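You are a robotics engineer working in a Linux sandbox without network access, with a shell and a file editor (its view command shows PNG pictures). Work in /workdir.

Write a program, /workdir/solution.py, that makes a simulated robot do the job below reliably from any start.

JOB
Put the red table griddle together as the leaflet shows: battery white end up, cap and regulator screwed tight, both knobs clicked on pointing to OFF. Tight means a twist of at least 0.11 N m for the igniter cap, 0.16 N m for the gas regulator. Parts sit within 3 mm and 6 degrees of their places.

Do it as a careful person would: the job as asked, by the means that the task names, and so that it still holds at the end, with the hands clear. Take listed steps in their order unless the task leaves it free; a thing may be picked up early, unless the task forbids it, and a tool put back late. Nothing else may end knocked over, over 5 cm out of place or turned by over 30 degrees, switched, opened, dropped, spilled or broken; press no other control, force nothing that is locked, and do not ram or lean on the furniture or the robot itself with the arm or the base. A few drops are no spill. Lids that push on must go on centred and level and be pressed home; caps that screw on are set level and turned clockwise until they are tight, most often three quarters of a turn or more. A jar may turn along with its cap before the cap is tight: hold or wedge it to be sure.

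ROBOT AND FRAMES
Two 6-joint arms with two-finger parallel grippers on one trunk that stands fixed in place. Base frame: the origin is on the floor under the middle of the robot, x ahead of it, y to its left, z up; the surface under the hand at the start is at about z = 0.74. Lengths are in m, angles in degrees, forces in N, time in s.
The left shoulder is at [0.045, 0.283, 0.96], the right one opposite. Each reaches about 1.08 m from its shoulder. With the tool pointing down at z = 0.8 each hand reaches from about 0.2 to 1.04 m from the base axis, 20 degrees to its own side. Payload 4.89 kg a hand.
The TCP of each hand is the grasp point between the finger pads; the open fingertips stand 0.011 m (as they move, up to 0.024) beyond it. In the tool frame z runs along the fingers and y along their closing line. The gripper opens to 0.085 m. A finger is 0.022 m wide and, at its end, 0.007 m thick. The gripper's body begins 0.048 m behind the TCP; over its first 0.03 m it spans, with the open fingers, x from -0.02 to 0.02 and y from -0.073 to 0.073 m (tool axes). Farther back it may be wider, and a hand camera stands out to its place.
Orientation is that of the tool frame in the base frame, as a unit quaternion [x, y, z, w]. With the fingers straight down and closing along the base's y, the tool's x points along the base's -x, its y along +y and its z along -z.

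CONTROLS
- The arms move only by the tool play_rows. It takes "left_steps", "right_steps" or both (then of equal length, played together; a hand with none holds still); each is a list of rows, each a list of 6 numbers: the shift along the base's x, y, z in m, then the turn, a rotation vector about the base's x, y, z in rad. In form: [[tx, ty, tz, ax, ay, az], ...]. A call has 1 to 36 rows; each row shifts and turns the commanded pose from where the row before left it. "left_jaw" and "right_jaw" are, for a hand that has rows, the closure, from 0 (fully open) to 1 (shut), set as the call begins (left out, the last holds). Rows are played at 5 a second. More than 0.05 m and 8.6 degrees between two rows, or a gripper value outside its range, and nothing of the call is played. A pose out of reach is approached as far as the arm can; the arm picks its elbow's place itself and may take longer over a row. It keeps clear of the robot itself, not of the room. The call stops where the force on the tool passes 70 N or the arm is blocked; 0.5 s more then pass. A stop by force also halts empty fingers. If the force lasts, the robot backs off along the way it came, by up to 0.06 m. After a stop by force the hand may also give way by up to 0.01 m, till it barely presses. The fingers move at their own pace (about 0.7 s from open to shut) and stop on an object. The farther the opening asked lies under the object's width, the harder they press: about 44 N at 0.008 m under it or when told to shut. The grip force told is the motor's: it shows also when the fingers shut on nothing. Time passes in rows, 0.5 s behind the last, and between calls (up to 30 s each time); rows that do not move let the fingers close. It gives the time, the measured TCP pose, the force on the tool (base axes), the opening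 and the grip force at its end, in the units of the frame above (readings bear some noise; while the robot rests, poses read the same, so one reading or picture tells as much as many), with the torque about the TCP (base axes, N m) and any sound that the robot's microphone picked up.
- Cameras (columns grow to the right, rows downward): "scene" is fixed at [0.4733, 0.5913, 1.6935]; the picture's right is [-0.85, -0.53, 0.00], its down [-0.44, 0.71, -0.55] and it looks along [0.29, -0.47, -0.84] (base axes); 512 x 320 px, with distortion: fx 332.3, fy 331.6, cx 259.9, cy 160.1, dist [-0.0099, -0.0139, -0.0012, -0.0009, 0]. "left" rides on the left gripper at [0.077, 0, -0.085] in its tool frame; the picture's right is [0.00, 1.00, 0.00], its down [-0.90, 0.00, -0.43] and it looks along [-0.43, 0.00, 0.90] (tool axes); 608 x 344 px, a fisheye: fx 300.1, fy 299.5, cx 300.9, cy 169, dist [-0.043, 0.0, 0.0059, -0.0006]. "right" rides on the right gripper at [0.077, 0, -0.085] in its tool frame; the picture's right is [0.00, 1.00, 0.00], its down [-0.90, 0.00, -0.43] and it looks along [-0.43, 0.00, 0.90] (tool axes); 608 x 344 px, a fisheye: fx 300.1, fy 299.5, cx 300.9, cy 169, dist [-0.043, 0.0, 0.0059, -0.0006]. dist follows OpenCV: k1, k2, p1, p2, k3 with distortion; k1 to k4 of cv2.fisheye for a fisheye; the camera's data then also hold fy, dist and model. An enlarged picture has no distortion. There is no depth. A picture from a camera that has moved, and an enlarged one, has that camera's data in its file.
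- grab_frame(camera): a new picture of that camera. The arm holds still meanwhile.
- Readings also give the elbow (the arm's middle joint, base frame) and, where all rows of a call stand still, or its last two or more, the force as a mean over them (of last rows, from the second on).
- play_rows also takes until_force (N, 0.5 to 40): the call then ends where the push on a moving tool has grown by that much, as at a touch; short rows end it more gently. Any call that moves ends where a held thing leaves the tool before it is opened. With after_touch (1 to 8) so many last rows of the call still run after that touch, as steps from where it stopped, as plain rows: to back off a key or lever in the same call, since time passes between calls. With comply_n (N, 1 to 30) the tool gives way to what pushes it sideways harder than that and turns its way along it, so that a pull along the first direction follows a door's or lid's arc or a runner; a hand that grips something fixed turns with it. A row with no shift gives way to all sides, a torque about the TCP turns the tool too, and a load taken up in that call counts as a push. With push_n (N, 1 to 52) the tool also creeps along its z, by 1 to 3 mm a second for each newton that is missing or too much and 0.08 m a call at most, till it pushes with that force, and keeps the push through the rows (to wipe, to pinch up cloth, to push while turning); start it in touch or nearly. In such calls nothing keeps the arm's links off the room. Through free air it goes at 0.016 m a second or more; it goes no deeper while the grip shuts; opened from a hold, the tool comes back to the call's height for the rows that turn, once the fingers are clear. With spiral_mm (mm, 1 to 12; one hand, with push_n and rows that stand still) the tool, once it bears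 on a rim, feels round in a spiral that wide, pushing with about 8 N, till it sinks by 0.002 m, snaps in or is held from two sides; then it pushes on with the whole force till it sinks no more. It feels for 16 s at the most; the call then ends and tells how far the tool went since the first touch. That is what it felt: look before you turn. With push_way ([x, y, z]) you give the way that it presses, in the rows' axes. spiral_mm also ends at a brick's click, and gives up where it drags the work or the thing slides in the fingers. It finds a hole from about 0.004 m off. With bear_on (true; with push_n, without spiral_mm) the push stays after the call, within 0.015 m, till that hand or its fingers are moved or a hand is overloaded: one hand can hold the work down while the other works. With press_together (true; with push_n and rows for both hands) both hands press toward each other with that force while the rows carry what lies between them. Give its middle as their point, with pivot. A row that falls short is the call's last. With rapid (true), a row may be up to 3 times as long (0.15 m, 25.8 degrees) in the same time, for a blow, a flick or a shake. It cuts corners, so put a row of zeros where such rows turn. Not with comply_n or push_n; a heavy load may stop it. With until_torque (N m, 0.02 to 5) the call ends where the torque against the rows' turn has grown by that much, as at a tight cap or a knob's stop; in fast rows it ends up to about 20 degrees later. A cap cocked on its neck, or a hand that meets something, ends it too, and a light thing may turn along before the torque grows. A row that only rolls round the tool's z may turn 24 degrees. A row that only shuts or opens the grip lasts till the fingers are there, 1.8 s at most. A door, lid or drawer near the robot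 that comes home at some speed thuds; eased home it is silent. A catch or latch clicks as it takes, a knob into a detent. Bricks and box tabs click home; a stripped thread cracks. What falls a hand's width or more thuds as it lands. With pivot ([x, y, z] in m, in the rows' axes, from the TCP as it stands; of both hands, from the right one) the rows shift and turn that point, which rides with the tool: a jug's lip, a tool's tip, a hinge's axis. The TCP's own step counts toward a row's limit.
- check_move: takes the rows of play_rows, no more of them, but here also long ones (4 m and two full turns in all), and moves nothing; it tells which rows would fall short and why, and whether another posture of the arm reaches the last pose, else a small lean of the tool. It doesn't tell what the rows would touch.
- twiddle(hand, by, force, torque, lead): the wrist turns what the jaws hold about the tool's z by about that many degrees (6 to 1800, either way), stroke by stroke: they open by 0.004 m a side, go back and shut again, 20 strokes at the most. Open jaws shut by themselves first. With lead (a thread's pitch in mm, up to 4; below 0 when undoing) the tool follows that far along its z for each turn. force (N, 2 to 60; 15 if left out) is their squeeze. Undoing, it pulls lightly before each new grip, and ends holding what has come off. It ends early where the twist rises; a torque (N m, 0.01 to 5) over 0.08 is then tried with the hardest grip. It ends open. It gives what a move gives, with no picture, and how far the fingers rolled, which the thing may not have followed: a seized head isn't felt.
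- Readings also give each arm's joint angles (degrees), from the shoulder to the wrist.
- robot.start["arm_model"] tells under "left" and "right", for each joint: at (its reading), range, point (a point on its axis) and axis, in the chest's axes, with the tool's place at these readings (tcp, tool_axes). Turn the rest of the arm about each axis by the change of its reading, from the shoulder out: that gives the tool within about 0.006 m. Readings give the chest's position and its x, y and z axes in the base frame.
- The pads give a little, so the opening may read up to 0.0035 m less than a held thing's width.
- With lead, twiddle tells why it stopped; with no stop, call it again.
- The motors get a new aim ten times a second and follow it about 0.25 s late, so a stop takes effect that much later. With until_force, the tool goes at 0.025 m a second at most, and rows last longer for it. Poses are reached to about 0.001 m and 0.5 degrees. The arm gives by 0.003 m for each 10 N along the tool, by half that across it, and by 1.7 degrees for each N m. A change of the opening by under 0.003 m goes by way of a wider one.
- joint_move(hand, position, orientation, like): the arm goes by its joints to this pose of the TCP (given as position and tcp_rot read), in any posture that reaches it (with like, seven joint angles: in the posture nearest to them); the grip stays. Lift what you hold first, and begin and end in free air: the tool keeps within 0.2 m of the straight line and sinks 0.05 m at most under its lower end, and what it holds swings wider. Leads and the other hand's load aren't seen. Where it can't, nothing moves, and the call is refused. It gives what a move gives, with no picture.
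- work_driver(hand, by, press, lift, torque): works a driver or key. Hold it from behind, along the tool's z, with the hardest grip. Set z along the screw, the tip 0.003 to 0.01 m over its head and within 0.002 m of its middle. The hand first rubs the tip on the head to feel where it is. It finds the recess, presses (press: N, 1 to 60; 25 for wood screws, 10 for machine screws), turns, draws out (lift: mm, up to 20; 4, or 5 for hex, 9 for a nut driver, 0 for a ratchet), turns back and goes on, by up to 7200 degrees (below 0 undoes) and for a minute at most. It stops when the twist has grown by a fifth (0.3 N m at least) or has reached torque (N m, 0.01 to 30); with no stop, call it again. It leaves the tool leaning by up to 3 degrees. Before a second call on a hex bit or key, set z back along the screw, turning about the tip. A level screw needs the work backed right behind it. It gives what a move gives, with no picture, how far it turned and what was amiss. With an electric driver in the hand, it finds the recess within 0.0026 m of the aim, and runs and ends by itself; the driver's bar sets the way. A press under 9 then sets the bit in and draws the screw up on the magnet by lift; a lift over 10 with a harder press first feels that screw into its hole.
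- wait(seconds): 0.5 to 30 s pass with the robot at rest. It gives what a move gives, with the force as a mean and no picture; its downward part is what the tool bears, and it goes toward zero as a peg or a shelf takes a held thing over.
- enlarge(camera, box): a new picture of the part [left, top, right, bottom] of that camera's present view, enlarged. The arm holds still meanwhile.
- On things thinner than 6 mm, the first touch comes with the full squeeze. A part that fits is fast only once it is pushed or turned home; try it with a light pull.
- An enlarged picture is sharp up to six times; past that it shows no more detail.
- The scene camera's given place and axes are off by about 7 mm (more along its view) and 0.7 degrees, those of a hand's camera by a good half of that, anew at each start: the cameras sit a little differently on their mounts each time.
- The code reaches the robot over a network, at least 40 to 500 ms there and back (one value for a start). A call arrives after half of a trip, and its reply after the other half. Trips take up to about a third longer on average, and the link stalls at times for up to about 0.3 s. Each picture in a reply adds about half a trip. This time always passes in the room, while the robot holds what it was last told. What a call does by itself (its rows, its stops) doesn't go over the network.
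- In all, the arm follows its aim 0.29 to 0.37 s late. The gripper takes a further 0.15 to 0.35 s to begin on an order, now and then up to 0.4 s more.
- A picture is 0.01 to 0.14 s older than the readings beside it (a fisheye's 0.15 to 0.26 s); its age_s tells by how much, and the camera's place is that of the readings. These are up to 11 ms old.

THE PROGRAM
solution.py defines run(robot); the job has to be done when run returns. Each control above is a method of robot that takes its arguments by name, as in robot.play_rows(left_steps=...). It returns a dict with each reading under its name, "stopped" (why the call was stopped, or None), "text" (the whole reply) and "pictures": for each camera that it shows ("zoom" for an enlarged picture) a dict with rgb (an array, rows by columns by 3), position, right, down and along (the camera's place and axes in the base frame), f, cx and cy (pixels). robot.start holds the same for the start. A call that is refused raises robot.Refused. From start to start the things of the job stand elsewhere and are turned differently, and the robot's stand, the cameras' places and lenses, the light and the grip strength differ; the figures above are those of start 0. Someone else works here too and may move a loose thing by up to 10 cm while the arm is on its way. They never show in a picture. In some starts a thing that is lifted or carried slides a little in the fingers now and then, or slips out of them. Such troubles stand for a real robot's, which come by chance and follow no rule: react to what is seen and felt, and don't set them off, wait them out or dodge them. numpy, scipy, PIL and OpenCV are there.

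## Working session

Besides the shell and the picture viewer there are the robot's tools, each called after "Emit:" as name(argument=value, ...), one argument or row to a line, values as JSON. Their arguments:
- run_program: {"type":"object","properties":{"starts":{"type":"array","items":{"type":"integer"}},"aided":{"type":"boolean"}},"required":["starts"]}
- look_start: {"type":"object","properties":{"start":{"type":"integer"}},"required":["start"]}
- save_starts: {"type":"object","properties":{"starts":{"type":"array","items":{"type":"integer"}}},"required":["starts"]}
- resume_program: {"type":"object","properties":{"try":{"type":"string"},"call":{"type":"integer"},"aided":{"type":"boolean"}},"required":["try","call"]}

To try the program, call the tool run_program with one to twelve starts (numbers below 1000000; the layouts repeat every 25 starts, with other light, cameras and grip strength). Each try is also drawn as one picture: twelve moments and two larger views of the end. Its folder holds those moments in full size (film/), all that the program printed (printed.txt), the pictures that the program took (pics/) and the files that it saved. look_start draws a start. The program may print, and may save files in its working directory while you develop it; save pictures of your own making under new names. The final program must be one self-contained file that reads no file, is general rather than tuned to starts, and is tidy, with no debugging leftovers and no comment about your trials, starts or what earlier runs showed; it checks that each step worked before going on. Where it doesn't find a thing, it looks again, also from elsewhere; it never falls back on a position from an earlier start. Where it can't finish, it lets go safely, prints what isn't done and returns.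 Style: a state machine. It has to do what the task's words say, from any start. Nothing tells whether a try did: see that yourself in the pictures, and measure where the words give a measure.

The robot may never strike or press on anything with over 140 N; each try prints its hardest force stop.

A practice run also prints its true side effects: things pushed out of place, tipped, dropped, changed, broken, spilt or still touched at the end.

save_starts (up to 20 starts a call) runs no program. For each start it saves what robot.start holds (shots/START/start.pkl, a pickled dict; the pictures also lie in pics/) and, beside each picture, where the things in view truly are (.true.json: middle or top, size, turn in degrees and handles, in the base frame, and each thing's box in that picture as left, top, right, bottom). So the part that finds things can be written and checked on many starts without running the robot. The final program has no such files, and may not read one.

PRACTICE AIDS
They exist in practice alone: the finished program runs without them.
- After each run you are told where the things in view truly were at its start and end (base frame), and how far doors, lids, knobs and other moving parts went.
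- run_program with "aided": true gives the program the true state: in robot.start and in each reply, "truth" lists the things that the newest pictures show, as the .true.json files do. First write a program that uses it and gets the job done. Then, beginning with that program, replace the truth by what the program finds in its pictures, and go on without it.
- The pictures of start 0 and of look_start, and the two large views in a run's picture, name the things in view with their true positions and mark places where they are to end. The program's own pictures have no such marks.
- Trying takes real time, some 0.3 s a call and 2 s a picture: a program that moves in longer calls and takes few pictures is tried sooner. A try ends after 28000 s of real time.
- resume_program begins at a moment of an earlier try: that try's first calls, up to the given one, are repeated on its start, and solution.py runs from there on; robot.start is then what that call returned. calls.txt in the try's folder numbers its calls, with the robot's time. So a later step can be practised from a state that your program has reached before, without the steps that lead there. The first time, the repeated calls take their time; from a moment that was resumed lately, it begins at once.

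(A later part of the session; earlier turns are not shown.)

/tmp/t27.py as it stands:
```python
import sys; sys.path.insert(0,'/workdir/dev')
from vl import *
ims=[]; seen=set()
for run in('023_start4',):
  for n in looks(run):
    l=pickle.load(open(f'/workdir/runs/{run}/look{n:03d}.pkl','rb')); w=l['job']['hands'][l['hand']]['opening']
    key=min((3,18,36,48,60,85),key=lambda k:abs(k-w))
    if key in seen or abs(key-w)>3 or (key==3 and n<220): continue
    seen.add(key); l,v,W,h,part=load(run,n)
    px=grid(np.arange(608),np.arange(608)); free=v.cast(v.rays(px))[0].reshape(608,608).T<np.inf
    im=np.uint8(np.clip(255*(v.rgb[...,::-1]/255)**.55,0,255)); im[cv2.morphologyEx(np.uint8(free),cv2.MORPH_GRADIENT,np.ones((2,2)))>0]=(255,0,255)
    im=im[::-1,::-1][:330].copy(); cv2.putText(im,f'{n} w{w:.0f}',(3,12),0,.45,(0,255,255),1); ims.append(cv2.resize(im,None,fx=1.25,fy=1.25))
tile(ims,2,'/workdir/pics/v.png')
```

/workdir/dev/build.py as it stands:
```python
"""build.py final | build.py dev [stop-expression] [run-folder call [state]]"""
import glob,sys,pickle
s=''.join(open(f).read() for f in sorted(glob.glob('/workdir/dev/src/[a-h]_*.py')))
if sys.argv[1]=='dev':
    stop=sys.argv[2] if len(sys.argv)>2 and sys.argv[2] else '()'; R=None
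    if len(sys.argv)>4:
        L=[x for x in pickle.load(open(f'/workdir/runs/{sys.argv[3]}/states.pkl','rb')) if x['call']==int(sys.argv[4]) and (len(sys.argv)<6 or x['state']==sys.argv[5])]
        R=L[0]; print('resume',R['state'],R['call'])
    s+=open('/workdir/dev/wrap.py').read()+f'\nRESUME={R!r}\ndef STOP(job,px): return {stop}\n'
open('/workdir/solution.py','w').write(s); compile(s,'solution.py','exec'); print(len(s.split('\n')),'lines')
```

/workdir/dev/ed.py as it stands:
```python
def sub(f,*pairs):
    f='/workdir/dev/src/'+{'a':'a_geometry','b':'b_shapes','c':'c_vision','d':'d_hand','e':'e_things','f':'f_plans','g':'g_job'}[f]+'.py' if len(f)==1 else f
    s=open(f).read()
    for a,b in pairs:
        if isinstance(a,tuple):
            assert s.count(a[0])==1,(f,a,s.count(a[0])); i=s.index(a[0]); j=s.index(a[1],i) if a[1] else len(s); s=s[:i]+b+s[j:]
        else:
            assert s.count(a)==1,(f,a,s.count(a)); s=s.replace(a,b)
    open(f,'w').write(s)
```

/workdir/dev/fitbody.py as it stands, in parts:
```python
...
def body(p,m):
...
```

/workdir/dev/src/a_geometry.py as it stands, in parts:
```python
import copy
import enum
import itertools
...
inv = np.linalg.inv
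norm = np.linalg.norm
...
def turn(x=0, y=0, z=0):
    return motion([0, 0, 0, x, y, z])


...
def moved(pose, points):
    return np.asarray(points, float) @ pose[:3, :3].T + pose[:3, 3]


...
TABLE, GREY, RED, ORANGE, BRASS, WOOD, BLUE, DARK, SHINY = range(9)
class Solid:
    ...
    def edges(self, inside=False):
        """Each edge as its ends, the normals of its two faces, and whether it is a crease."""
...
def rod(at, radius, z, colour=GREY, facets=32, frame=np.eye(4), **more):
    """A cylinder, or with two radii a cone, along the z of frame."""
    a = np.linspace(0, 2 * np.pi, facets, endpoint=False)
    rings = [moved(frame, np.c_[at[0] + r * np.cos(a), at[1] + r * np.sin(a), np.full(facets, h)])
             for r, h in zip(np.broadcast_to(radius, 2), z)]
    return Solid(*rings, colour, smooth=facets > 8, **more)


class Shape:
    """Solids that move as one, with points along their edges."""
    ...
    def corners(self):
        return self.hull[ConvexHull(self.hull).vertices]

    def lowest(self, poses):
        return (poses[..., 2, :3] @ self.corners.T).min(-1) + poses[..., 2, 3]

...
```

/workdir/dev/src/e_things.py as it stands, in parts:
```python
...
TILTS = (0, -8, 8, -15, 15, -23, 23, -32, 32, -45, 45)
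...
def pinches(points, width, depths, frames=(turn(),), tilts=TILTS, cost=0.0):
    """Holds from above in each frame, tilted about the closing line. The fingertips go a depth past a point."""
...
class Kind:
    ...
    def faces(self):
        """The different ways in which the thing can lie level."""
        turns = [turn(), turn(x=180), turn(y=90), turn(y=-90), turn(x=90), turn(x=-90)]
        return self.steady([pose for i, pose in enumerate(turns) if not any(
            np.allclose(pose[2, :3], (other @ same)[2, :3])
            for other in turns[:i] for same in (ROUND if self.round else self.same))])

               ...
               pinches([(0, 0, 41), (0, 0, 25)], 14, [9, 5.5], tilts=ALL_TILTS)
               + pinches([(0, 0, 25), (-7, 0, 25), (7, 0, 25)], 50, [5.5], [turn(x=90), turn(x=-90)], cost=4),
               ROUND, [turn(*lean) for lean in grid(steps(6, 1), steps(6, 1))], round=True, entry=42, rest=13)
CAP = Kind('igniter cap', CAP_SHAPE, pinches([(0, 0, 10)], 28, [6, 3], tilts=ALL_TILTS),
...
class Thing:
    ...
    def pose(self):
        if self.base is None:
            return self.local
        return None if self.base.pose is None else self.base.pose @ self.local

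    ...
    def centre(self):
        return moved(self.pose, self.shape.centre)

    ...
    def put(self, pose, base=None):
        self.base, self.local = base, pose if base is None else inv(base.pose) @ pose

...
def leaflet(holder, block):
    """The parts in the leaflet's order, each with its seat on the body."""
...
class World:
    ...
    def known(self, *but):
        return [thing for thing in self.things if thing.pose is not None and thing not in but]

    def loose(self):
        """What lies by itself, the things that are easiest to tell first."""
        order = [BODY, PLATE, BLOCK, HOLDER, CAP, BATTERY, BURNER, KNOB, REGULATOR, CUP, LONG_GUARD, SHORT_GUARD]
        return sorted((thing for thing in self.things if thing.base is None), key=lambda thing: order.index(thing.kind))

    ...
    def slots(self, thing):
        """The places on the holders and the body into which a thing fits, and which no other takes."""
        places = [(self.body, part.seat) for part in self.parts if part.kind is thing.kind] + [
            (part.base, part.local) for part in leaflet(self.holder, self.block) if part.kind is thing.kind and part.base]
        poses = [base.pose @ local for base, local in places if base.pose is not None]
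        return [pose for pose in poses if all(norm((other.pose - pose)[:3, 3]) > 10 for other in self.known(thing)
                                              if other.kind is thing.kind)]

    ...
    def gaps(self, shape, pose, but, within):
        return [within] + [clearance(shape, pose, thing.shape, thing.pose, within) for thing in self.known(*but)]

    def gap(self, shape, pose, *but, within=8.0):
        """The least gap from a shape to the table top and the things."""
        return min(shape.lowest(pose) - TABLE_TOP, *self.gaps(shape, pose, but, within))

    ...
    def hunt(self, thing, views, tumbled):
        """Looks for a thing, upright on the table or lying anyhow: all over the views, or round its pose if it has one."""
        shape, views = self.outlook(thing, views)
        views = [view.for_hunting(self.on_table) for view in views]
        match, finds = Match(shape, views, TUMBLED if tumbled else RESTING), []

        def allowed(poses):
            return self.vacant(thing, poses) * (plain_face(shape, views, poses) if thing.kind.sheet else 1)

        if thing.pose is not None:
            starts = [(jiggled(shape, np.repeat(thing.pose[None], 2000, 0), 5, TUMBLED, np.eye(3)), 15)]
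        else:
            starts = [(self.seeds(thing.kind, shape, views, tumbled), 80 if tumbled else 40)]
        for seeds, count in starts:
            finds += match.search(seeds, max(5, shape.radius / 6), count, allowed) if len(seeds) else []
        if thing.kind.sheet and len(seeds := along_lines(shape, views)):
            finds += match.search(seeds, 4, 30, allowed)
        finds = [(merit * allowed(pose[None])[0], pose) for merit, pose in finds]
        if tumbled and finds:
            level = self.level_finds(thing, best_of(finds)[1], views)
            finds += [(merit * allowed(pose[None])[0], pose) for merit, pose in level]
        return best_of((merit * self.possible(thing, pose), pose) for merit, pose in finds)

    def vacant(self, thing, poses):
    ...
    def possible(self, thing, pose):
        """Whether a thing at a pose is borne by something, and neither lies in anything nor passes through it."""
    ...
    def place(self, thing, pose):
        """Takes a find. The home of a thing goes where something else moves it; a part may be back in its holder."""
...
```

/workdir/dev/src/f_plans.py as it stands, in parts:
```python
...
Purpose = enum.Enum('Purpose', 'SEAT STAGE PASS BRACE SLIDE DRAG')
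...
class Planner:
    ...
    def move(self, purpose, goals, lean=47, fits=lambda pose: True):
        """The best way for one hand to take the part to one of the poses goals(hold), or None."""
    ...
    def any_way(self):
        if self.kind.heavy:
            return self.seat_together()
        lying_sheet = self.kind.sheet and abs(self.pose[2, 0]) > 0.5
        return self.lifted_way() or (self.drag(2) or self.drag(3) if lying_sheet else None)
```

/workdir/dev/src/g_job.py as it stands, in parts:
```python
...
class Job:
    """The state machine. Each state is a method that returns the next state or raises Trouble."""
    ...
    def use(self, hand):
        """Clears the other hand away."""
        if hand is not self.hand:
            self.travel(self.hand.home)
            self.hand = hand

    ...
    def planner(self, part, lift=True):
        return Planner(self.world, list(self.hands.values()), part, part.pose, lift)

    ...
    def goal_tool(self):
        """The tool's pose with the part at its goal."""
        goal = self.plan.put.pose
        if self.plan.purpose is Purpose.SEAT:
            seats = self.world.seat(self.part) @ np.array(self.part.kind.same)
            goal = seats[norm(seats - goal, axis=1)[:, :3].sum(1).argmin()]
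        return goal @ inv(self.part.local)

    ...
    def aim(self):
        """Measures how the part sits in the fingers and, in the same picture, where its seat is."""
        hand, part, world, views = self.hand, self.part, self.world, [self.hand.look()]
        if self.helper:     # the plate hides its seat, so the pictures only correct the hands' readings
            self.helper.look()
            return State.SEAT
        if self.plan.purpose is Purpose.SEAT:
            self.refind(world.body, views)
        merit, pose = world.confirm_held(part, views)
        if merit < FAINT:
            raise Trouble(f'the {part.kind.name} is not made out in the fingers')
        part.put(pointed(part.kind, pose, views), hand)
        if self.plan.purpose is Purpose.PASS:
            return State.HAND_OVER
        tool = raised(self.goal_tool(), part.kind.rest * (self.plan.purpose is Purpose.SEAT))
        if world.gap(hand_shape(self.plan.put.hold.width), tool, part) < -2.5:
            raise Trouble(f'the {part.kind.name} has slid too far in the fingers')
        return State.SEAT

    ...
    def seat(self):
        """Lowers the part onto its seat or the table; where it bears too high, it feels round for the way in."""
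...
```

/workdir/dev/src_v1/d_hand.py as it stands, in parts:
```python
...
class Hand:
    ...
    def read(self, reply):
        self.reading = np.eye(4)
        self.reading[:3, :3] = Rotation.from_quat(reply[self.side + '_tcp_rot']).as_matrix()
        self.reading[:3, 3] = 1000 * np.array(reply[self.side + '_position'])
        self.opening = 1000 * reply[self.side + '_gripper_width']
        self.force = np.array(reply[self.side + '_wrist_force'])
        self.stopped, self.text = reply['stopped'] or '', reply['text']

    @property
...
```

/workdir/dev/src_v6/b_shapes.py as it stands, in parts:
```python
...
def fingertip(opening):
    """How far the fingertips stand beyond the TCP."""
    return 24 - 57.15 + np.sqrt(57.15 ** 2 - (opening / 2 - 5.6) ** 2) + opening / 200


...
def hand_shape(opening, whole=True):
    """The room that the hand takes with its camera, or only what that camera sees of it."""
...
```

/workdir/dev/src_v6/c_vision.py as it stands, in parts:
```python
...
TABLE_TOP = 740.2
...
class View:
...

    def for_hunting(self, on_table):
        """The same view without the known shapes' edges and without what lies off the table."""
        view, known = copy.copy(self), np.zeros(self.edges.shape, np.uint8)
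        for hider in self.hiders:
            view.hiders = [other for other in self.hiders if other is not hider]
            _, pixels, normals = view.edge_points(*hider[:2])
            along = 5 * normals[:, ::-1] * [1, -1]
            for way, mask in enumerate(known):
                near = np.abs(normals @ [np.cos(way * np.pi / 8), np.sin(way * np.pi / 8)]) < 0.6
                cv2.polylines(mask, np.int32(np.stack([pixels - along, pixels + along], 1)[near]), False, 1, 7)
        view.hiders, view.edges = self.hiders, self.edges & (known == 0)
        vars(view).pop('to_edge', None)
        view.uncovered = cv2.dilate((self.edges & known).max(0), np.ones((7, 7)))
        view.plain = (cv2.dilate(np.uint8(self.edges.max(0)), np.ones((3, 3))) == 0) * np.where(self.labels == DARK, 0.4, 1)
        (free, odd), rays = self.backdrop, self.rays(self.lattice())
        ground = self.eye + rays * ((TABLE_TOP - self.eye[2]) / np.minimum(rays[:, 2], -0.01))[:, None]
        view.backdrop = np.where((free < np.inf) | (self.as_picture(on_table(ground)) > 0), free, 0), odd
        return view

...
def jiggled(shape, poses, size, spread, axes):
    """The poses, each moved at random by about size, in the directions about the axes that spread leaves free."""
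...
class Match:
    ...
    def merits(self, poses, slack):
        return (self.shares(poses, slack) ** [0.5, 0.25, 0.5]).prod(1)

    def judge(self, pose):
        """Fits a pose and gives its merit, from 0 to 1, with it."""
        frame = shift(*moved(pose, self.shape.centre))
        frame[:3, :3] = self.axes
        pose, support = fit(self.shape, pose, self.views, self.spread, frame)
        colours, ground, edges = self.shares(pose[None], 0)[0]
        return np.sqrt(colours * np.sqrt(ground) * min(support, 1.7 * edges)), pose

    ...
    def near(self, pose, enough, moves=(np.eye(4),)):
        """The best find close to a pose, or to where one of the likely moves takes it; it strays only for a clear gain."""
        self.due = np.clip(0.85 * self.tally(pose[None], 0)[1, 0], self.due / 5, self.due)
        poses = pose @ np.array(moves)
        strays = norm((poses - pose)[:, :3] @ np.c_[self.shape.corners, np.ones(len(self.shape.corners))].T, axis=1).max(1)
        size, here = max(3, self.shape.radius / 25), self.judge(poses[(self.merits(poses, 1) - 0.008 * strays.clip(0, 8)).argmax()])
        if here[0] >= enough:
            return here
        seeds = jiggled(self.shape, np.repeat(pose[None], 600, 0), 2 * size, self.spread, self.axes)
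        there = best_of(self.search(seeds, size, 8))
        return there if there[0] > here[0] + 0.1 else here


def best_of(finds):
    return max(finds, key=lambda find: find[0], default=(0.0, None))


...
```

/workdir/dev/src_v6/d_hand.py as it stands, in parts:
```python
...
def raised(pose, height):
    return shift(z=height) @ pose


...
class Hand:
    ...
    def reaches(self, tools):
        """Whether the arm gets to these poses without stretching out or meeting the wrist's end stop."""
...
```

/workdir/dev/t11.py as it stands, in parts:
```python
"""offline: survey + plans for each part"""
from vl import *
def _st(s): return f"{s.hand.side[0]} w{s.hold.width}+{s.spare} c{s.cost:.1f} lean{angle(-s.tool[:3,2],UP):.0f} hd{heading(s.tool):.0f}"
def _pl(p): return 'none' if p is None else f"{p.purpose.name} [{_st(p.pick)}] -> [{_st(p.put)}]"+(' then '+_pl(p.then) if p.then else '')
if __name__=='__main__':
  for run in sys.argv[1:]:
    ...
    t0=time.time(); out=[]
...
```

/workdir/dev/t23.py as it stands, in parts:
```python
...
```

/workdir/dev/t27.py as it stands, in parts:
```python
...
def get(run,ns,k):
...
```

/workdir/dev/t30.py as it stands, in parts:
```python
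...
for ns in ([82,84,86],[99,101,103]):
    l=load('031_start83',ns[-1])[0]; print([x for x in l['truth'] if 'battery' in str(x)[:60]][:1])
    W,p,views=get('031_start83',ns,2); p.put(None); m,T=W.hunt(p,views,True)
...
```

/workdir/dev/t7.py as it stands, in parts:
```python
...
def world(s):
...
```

View /workdir/pics/v.png

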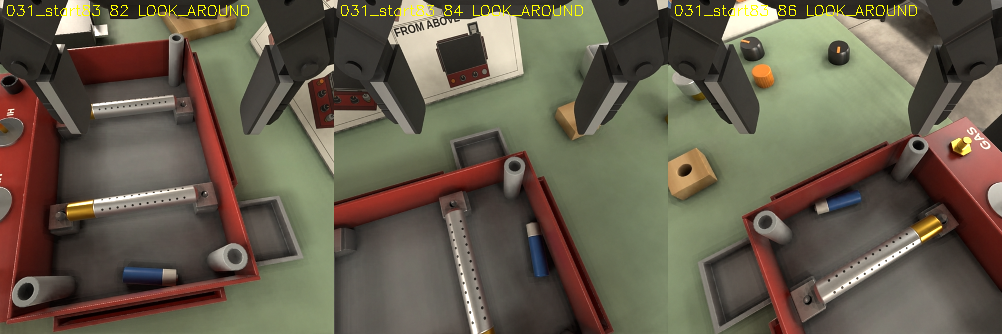

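```bash
cd /workdir/dev; export OMP_NUM_THREADS=1; python - <<'E'
from ed import sub
sub('e',("""               + pinches([(0, 0, 25), (-7, 0, 25), (7, 0, 25)], 50, [5.5], [turn(x=90), turn(x=-90)], cost=4),
""","""               + pinches([(x, 0, 25) for x in (0, -5, 5, -8, 8)], 50, [5.5, 4], [turn(x=90), turn(x=-90)],
                         TILTS[:3], cost=4),
"""),
("""        return best_of((merit * self.possible(thing, pose), pose) for merit, pose in finds)
""","""        merit, pose = best_of((merit * self.possible(thing, pose), pose) for merit, pose in finds)
        lifted = (raised(pose, height) for height in range(4) if tumbled and merit)
        return merit, next((pose for pose in lifted if self.gap(thing.shape, pose, thing) > -0.7), pose)
"""),
("views = [view.for_hunting(self.on_table) for view in views]","views = [view.for_hunting(self.on_table, thing.kind.sheet) for view in views]"))
sub('c',("def for_hunting(self, on_table):","def for_hunting(self, on_table, strict):"),
('''        """The same view without the known shapes' edges and without what lies off the table."""''',
'''        """The same view without the known shapes' edges and without what lies off the table.

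        If strict, a known edge that is seen speaks against anything that would cover it.
        """'''),
("view.uncovered = cv2.dilate((self.edges & known).max(0), np.ones((7, 7)))","view.uncovered = strict * cv2.dilate((self.edges & known).max(0), np.ones((7, 7)))"))
sub('g',("""        tool = raised(self.goal_tool(), part.kind.rest * (self.plan.purpose is Purpose.SEAT))
        if world.gap(hand_shape(self.plan.put.hold.width), tool, part) < -2.5:
""","""        shape, tool = hand_shape(self.plan.put.hold.width), raised(self.goal_tool(), part.kind.rest)
        if self.plan.purpose is Purpose.SEAT and world.gap(shape, tool, part) < -2.5:
"""))
E
cat > t31.py <<'E'
from t27 import *
from vl import _R
from t11 import _pl,_st
for ns in ([82,84,86],[99,101,103]):
    W,p,views=get('031_start83',ns,2); p.put(None); m,T=W.hunt(p,views,True); W.place(p,T); job=Job(_R); job.world=W
    t0=time.time(); pl=job.planner(p).any_way(); print(round(m,2),p.centre.round(1),_pl(pl),time.time()-t0)
    if pl: print(moved(inv(pl.pick.hold.tool),p.shape.centre)-[0,0,fingertip(50)])
E
python t31.py
NS="0 1 2 5 6 7 8 9 12 13 14 15 19 20 21 22 23 24 25 26 30 31"; NS2="32 33 34 35 36 38 39 40 41 42 43 44 48 49 50 51 54 55 56 57 58 59 60 61 65 66"
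python t8.py t8a $NS > /tmp/t8a.txt 2>&1 & python t8.py t8b $NS2 > /tmp/t8b.txt 2>&1; wait; cat /tmp/t8a.txt /tmp/t8b.txt | grep up | sed 's/ up .*//; s/0.00 //; s/ \+/ /g' | paste - - - | cut -c1-170
```

```text
0.79 [797.7 -46.  763.9] none 2.72487735748291
0.8 [804.  -52.8 765.3] none 2.7483651638031006
0 battery 0.83 [-1. 1. -5.]	1 igniter cap 0.83 [-1. 1. -4.]	2 knob 0.66 [-1. 1. -0.]
5 drip cup 0.86 [-0. 1. -1.]	6 cooking plate 0.73 [ 0. 0. -0.]	7 burner tube 0.82 [ 1. -1. -3.]
8 battery 0.74 [2. 1. 1.]	9 igniter cap 0.87 [2. 1. 1.]	12 drip cup 0.94 [1. 1. 1.]
13 burner tube 0.74 [ 1. -2. 1.]	14 battery 0.99 [ 1. -1. 0.]	15 knob 1.00 [ 1. -1. 0.]
19 drip cup 0.88 [ 1. -3. 0.]	20 cooking plate 0.86 [-1. 1. 0.]	21 burner tube 0.92 [1. 1. 0.]
22 burner tube 0.93 [-1. 0. 0.]	23 battery 0.93 [-1. 0. 0.]	24 igniter cap 0.88 [-1. 0. 3.]
25 knob 1.00 [-1. -0. 1.]	26 knob 0.98 [-2. -0. 1.]	30 drip cup 0.94 [-1. 1. -1.]
31 cooking plate 0.93 [ 1. -0. 1.]	32 burner tube 0.82 [ 1. -1. -0.]	33 burner tube 0.44 [30. -3. 25.]
34 battery 0.99 [ 1. -1. 0.]	35 gas regulator 0.91 [-0. -0. 1.]	36 knob 0.83 [ 1. -1. 1.]
38 drip cup 0.83 [ 1. -1. 1.]	39 cooking plate 0.80 [-0. 0. -0.]	40 burner tube 0.88 [1. 1. 0.]
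41 battery 0.93 [1. 1. 0.]	42 igniter cap 0.95 [1. 0. 0.]	43 knob 0.82 [ 2. -1. 0.]
44 knob 0.83 [ -5. -102. 8.]	48 drip cup 0.89 [ 1. -1. 2.]	49 burner tube 0.92 [ 1. -0. 0.]
50 battery 0.85 [ 2. -1. 0.]	51 gas regulator 0.94 [ 2. -1. 0.]	54 drip cup 0.94 [ 2. -0. -1.]
55 cooking plate 0.81 [ 1. 0. -0.]	56 burner tube 0.82 [-1. 1. -0.]	57 battery 0.97 [-1. 0. 2.]
58 igniter cap 0.93 [-1. 1. 4.]	59 gas regulator 0.51 [-0. -1. 31.]	60 knob 0.88 [-1. 0. 0.]
61 knob 0.81 [-0. 2. 1.]	65 drip cup 0.92 [-1. 1. 1.]	66 cooking plate 0.90 [ 1. -1. -0.]
```

```bash
cd /workdir/dev; export OMP_NUM_THREADS=1; cat > t31.py <<'E'
from t27 import *
from vl import _R
from t11 import _pl,_st
for ns in ([82,84,86],[99,101,103]):
    W,p,views=get('031_start83',ns,2); p.put(None); m,T=W.hunt(p,views,True); W.place(p,T); job=Job(_R); job.world=W
    print('in body',moved(inv(W.body.pose),p.centre).round(1),(inv(W.body.pose)@p.pose)[:3,2].round(2))
    P=job.planner(p); R=[]
    for o in P.picks:
        for s in o:
            if s.hand.side=='left': continue
            sh=hand_shape(s.hold.width+6); gs=[round(min(W.gaps(Shape([so],4),s.tool,[p],5)),1) for so in sh.solids] if W.gap(sh,s.tool,p)>-1.5 else None
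            if gs: R.append((min(gs),_st(s),(moved(inv(s.hold.tool),p.shape.centre)-[0,0,fingertip(s.hold.width)]).round(1),np.array(gs)))
    for r in sorted(R,key=lambda r:-r[0])[:5]: print(r)
E
python t31.py; python vl.py 031_start83 92 -raw -s 0.6
```

```text
in body [   7.4 -125.5   24.1] [ 0.98 -0.2  -0.03]
in body [  14.8 -129.3   24.8] [ 1.   -0.04  0.04]
```

View /workdir/pics/v.png

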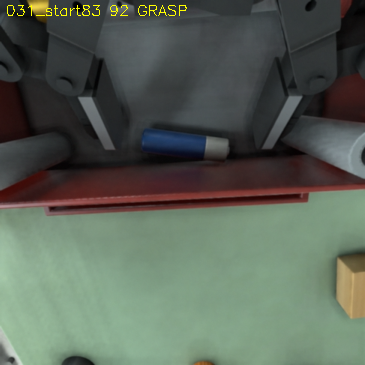

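```bash
cd /workdir/dev; export OMP_NUM_THREADS=1; python - <<'E'
from ed import sub
sub('e',("50, [5.5, 4], [turn(x=90)","50, [5.5, 3, 0.5, -2], [turn(x=90)"))
E
sed -i 's/if s.hand.side==.left.: continue/pass/; s/>-1.5 else/>-0.3 else/' t31.py; echo "    t0=time.time(); print(_pl(P.any_way()),time.time()-t0)" >> t31.py; python t31.py
```

```text
in body [   7.4 -125.5   24.1] [ 0.98 -0.2  -0.03]
none 4.479008913040161
in body [  14.8 -129.3   24.8] [ 1.   -0.04  0.04]
(np.float64(1.7), 'l w50+20.0 c13.4 lean38 hd-98', array([-5. ,  0. ,  4.3]), array([4. , 5. , 3.2, 2. , 1.7, 5. , 5. , 5. , 5. , 5. ]))
(np.float64(1.7), 'l w50+20.0 c13.9 lean38 hd82', array([5. , 0. , 4.3]), array([1.7, 5. , 5. , 5. , 4. , 5. , 3.2, 2. , 5. , 5. ]))
(np.float64(1.0), 'l w50+20.0 c13.5 lean45 hd-98', array([-0.,  0.,  2.]), array([1. , 5. , 3.3, 2.5, 1.7, 5. , 4.7, 5. , 5. , 5. ]))
(np.float64(1.0), 'l w50+20.0 c13.7 lean45 hd82', array([-0.,  0.,  2.]), array([1.7, 5. , 4.7, 5. , 1. , 5. , 3.3, 2.5, 5. , 5. ]))
(np.float64(0.7), 'l w50+20.0 c13.8 lean37 hd82', array([5. , 0. , 2.9]), array([0.9, 5. , 5. , 5. , 3.2, 5. , 1.5, 0.7, 5. , 5. ]))
STAGE [l w50+14 c15.8 lean38 hd-98] -> [l w50+9 c0.5 lean8 hd-15] 6.000397443771362
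```

```bash
cd /workdir/dev; awk 'length>120{print FILENAME":"FNR": "$0}' src/*.py; python -m pyflakes --version 2>/dev/null; python -m flake8 --version 2>/dev/null; python -m pylint --version 2>/dev/null
```

```text
src/b_shapes.py:58:     rod((0, 0), 14, (-19.1, 0), ORANGE, frame=DOWN, creases=(False, True), bores=[rod((0, 0), 10.6, (-17, 0), frame=DOWN)]),
src/c_vision.py:110:         view.plain = (cv2.dilate(np.uint8(self.edges.max(0)), np.ones((3, 3))) == 0) * np.where(self.labels == DARK, 0.4, 1)
src/c_vision.py:337:         """The best find close to a pose, or to where one of the likely moves takes it; it strays only for a clear gain."""
src/c_vision.py:340:         strays = norm((poses - pose)[:, :3] @ np.c_[self.shape.corners, np.ones(len(self.shape.corners))].T, axis=1).max(1)
src/c_vision.py:341:         size, here = max(3, self.shape.radius / 25), self.judge(poses[(self.merits(poses, 1) - 0.008 * strays.clip(0, 8)).argmax()])
src/d_hand.py:74:         self.force, self.moment = np.array(reply[self.side + '_wrist_force']), 1000 * np.array(reply[self.side + '_moment'])
src/e_things.py:86:         holds = [hold for hold in self.holds if hold.cost == 0 and hold.tool[2, 2] < -0.9 and abs(hold.tool[2, 1]) < 0.05]
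src/e_things.py:234:             (part.base, part.local) for part in leaflet(self.holder, self.block) if part.kind is thing.kind and part.base]
src/e_things.py:252:         load = [thing for thing in self.known(sled) if thing.base is None and thing.shape.lowest(thing.pose) > TABLE_TOP + 8
src/e_things.py:357:         """Looks for a thing, upright on the table or lying anyhow: all over the views, or round its pose if it has one."""
src/f_plans.py:39:     leans, slopes = np.degrees([np.arccos(np.clip(-tools[:, 2, 2], -1, 1)), np.arcsin(np.abs(tools[:, 2, 1]).clip(0, 1))])
src/f_plans.py:194:             return press.hand.reaches(way @ press.tool) and world.gap(hand_shape(0), way @ press.tool, part, within=4) > 2
src/g_job.py:7:     [('right', 840, -240, 0), ('right', 700, -220, 0), ('left', 840, 400, 0), ('left', 700, 420, 0), ('left', 720, 100, 0)],
src/g_job.py:137:         self.use(max(poses, key=lambda hand: (len(poses[hand]), hand.sign * (point[1] - 40) + 200 * (hand is self.hand))))
src/g_job.py:260:         """Before the plate covers them, measures the body and looks whether the parts that lie loose in it are there."""
src/g_job.py:358:         """Notes the part as held. The pads have centred it and, unless the other hand has it too, turned it to their faces."""
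src/g_job.py:465:         """Bears lightly on the part in a widening spiral till it sinks in. A sheet also shifts away from an end that bears."""
src/g_job.py:467:         spiral = [(0.15 + i / 42) * (i > 0) * moved(turn(z=30 * i), (1, 0, 0)) * np.r_[kind.spiral, 0] for i in range(37)]
src/g_job.py:571:         """Tells whether the part sits in its place. One that clicks on is done only if it was not heard to come loose."""
src/g_job.py:583:             sides = [about(part.centre + 26 * UP, np.r_[0, 0, 0, lean * part.pose[:3, 1]]) @ hand.pose for lean in (-25, 25)]
src/g_job.py:610:         tools = (pose @ inv(part.local) for pose in [self.taken_from] + spots * (not part.kind.heavy) if pose is not None)
src/g_job.py:624:                         self.hand.move(raised(self.hand.pose, TABLE_TOP + 45 - self.hand.pose[2, 3]), step=3, until_force=5)
```

```bash
cd /workdir/dev; export OMP_NUM_THREADS=1; python - <<'E'
from ed import sub
sub('a',("import copy\n",'''"""Puts the table griddle together in the leaflet's order.

Things are found by matching their shapes with pictures from the hands' cameras. The state machine, Job, takes each
part through APPROACH, GRASP, CARRY, AIM, SEAT, RELEASE and CHECK; the knobs also go through CLICK, the cap and the
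regulator through SCREW. A step that fails leads to RECOVER, where the hands let go safely, and to a new look; a part
that has fallen is then taken from where it lies.
"""
import copy
'''))
sub('b',("creases=(False, True), bores=[rod((0, 0), 10.6","creases=(False, True),\n        bores=[rod((0, 0), 10.6"))
sub('c',("""        view.plain = (cv2.dilate(np.uint8(self.edges.max(0)), np.ones((3, 3))) == 0) * np.where(self.labels == DARK, 0.4, 1)
""","""        smooth = cv2.dilate(np.uint8(self.edges.max(0)), np.ones((3, 3))) == 0
        view.plain = smooth * np.where(self.labels == DARK, 0.4, 1)
"""),
("or to where one of the likely moves takes it; it strays only for a clear gain","or to where a likely move takes it; it strays only for a clear gain"),
(("        poses = pose @ np.array(moves)\n","        if here[0] >= enough"),"""        poses, corners = pose @ np.array(moves), np.c_[self.shape.corners, np.ones(len(self.shape.corners))]
        strays = norm((poses - pose)[:, :3] @ corners.T, axis=1).max(1)
        here = self.judge(poses[(self.merits(poses, 1) - 0.008 * strays.clip(0, 8)).argmax()])
"""),
("""        seeds = jiggled(self.shape, np.repeat(pose[None], 600, 0)""","""        size = max(3, self.shape.radius / 25)
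        seeds = jiggled(self.shape, np.repeat(pose[None], 600, 0)"""))
sub('d',("""        self.force, self.moment = np.array(reply[self.side + '_wrist_force']), 1000 * np.array(reply[self.side + '_moment'])
""","""        self.force = np.array(reply[self.side + '_wrist_force'])
        self.moment = 1000 * np.array(reply[self.side + '_moment'])
"""))
sub('e',("""        holds = [hold for hold in self.holds if hold.cost == 0 and hold""","""        holds = [hold for hold in self.holds
                 if hold.cost == 0 and hold"""),
(("        places = [(self.body, part.seat)","        return [pose for pose in poses if all("),"""        stored = [part.pose for part in leaflet(self.holder, self.block) if part.kind is thing.kind]
        seats = [self.seat(part) for part in self.parts if part.kind is thing.kind and self.body.pose is not None]
        poses = seats + [pose for pose in stored if pose is not None]
"""),
("""        load = [thing for thing in self.known(sled) if thing.base is None and thing.shape.lowest(thing.pose) > TABLE_TOP + 8
""","""        load = [thing for thing in self.known(sled)
                if thing.base is None and thing.shape.lowest(thing.pose) > TABLE_TOP + 8
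"""),
("upright on the table or lying anyhow: all over the views, or round its pose if it has one","upright or lying anyhow: all over the views, or round its pose if it has one"))
sub('f',("""    leans, slopes = np.degrees([np.arccos(np.clip(-tools[:, 2, 2], -1, 1)), np.arcsin(np.abs(tools[:, 2, 1]).clip(0, 1))])
""","""    leans = np.degrees(np.arccos(np.clip(-tools[:, 2, 2], -1, 1)))
    slopes = np.degrees(np.arcsin(np.abs(tools[:, 2, 1]).clip(0, 1)))
"""),
("""            return press.hand.reaches(way @ press.tool) and world.gap(hand_shape(0), way @ press.tool, part, within=4) > 2
""","""            tool = way @ press.tool
            return press.hand.reaches(tool) and world.gap(hand_shape(0), tool, part, within=4) > 2
"""))
sub('g',("('right', 700, -220, 0), ('left', 840","('right', 700, -220, 0),\n     ('left', 840"),
("""        self.use(max(poses, key=lambda hand: (len(poses[hand]), hand.sign * (point[1] - 40) + 200 * (hand is self.hand))))
""","""        self.use(max(poses, key=lambda hand: (len(poses[hand]),
                                              hand.sign * (point[1] - 40) + 200 * (hand is self.hand))))
"""),
("Before the plate covers them, measures the body and looks whether the parts that lie loose in it are there.","Measures the body, and looks whether its loose parts are in place before the plate covers them."),
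("Notes the part as held. The pads have centred it and, unless the other hand has it too, turned it to their faces.","Notes the part as held. The pads centre it and, unless the other hand has it too, turn it to their faces."),
("Bears lightly on the part in a widening spiral till it sinks in. A sheet also shifts away from an end that bears.","Bears lightly in a widening spiral till the part sinks in. A sheet also shifts off an end that bears."),
("* np.r_[kind.spiral, 0] for i in range(37)]","* np.r_[kind.spiral, 0]\n                  for i in range(37)]"),
("Tells whether the part sits in its place. One that clicks on is done only if it was not heard to come loose.","Tells whether the part sits in its place. A knob is done only if it was not heard to come loose."),
("@ hand.pose for lean in (-25, 25)]","@ hand.pose\n                     for lean in (-25, 25)]"),
("""        tools = (pose @ inv(part.local) for pose in [self.taken_from] + spots * (not part.kind.heavy) if pose is not None)
""","""        poses = [self.taken_from] + spots * (not part.kind.heavy)
        tools = (pose @ inv(part.local) for pose in poses if pose is not None)
"""),
("""                        self.hand.move(raised(self.hand.pose, TABLE_TOP + 45 - self.hand.pose[2, 3]), step=3, until_force=5)
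""","""                        low = raised(self.hand.pose, TABLE_TOP + 45 - self.hand.pose[2, 3])
                        self.hand.move(low, step=3, until_force=5)
"""))
E
awk 'length>120{print FILENAME":"FNR": "$0}' src/*.py; python t12.py 3 | cut -c1-100 | tail -3; python t23.py 0 2>&1 | head -2; python build.py dev "list(State.__members__) if job.troubles>9 or px.n>650 else ()"
```

```text
  short guard SEAT [l w3+20 c1.3 lean0 hd-95] -> [l w3+9 c0.9 lean0 hd3] 0.0s
  drip cup SEAT [r w3+20 c2.1 lean23 hd-7] -> [r w3+9 c2.0 lean23 hd3] 0.0s
  cooking plate BRACE [r w3.6+20 c4.7 lean32 hd-6] -> [r w3.6+9 c3.5 lean32 hd3] then SEAT [l w3.6+2
0 3 slots 0.14/0.3 0.24/1.1 0.56/1.1 | hunt 0.78 e3 [-0.87  0.48  0.08] 9s
2 10 slots 0.81/0.4 0.37/2.6 | hunt 0.91 e2 [-0.88 -0.   -0.48] 8s
2444 lines
```

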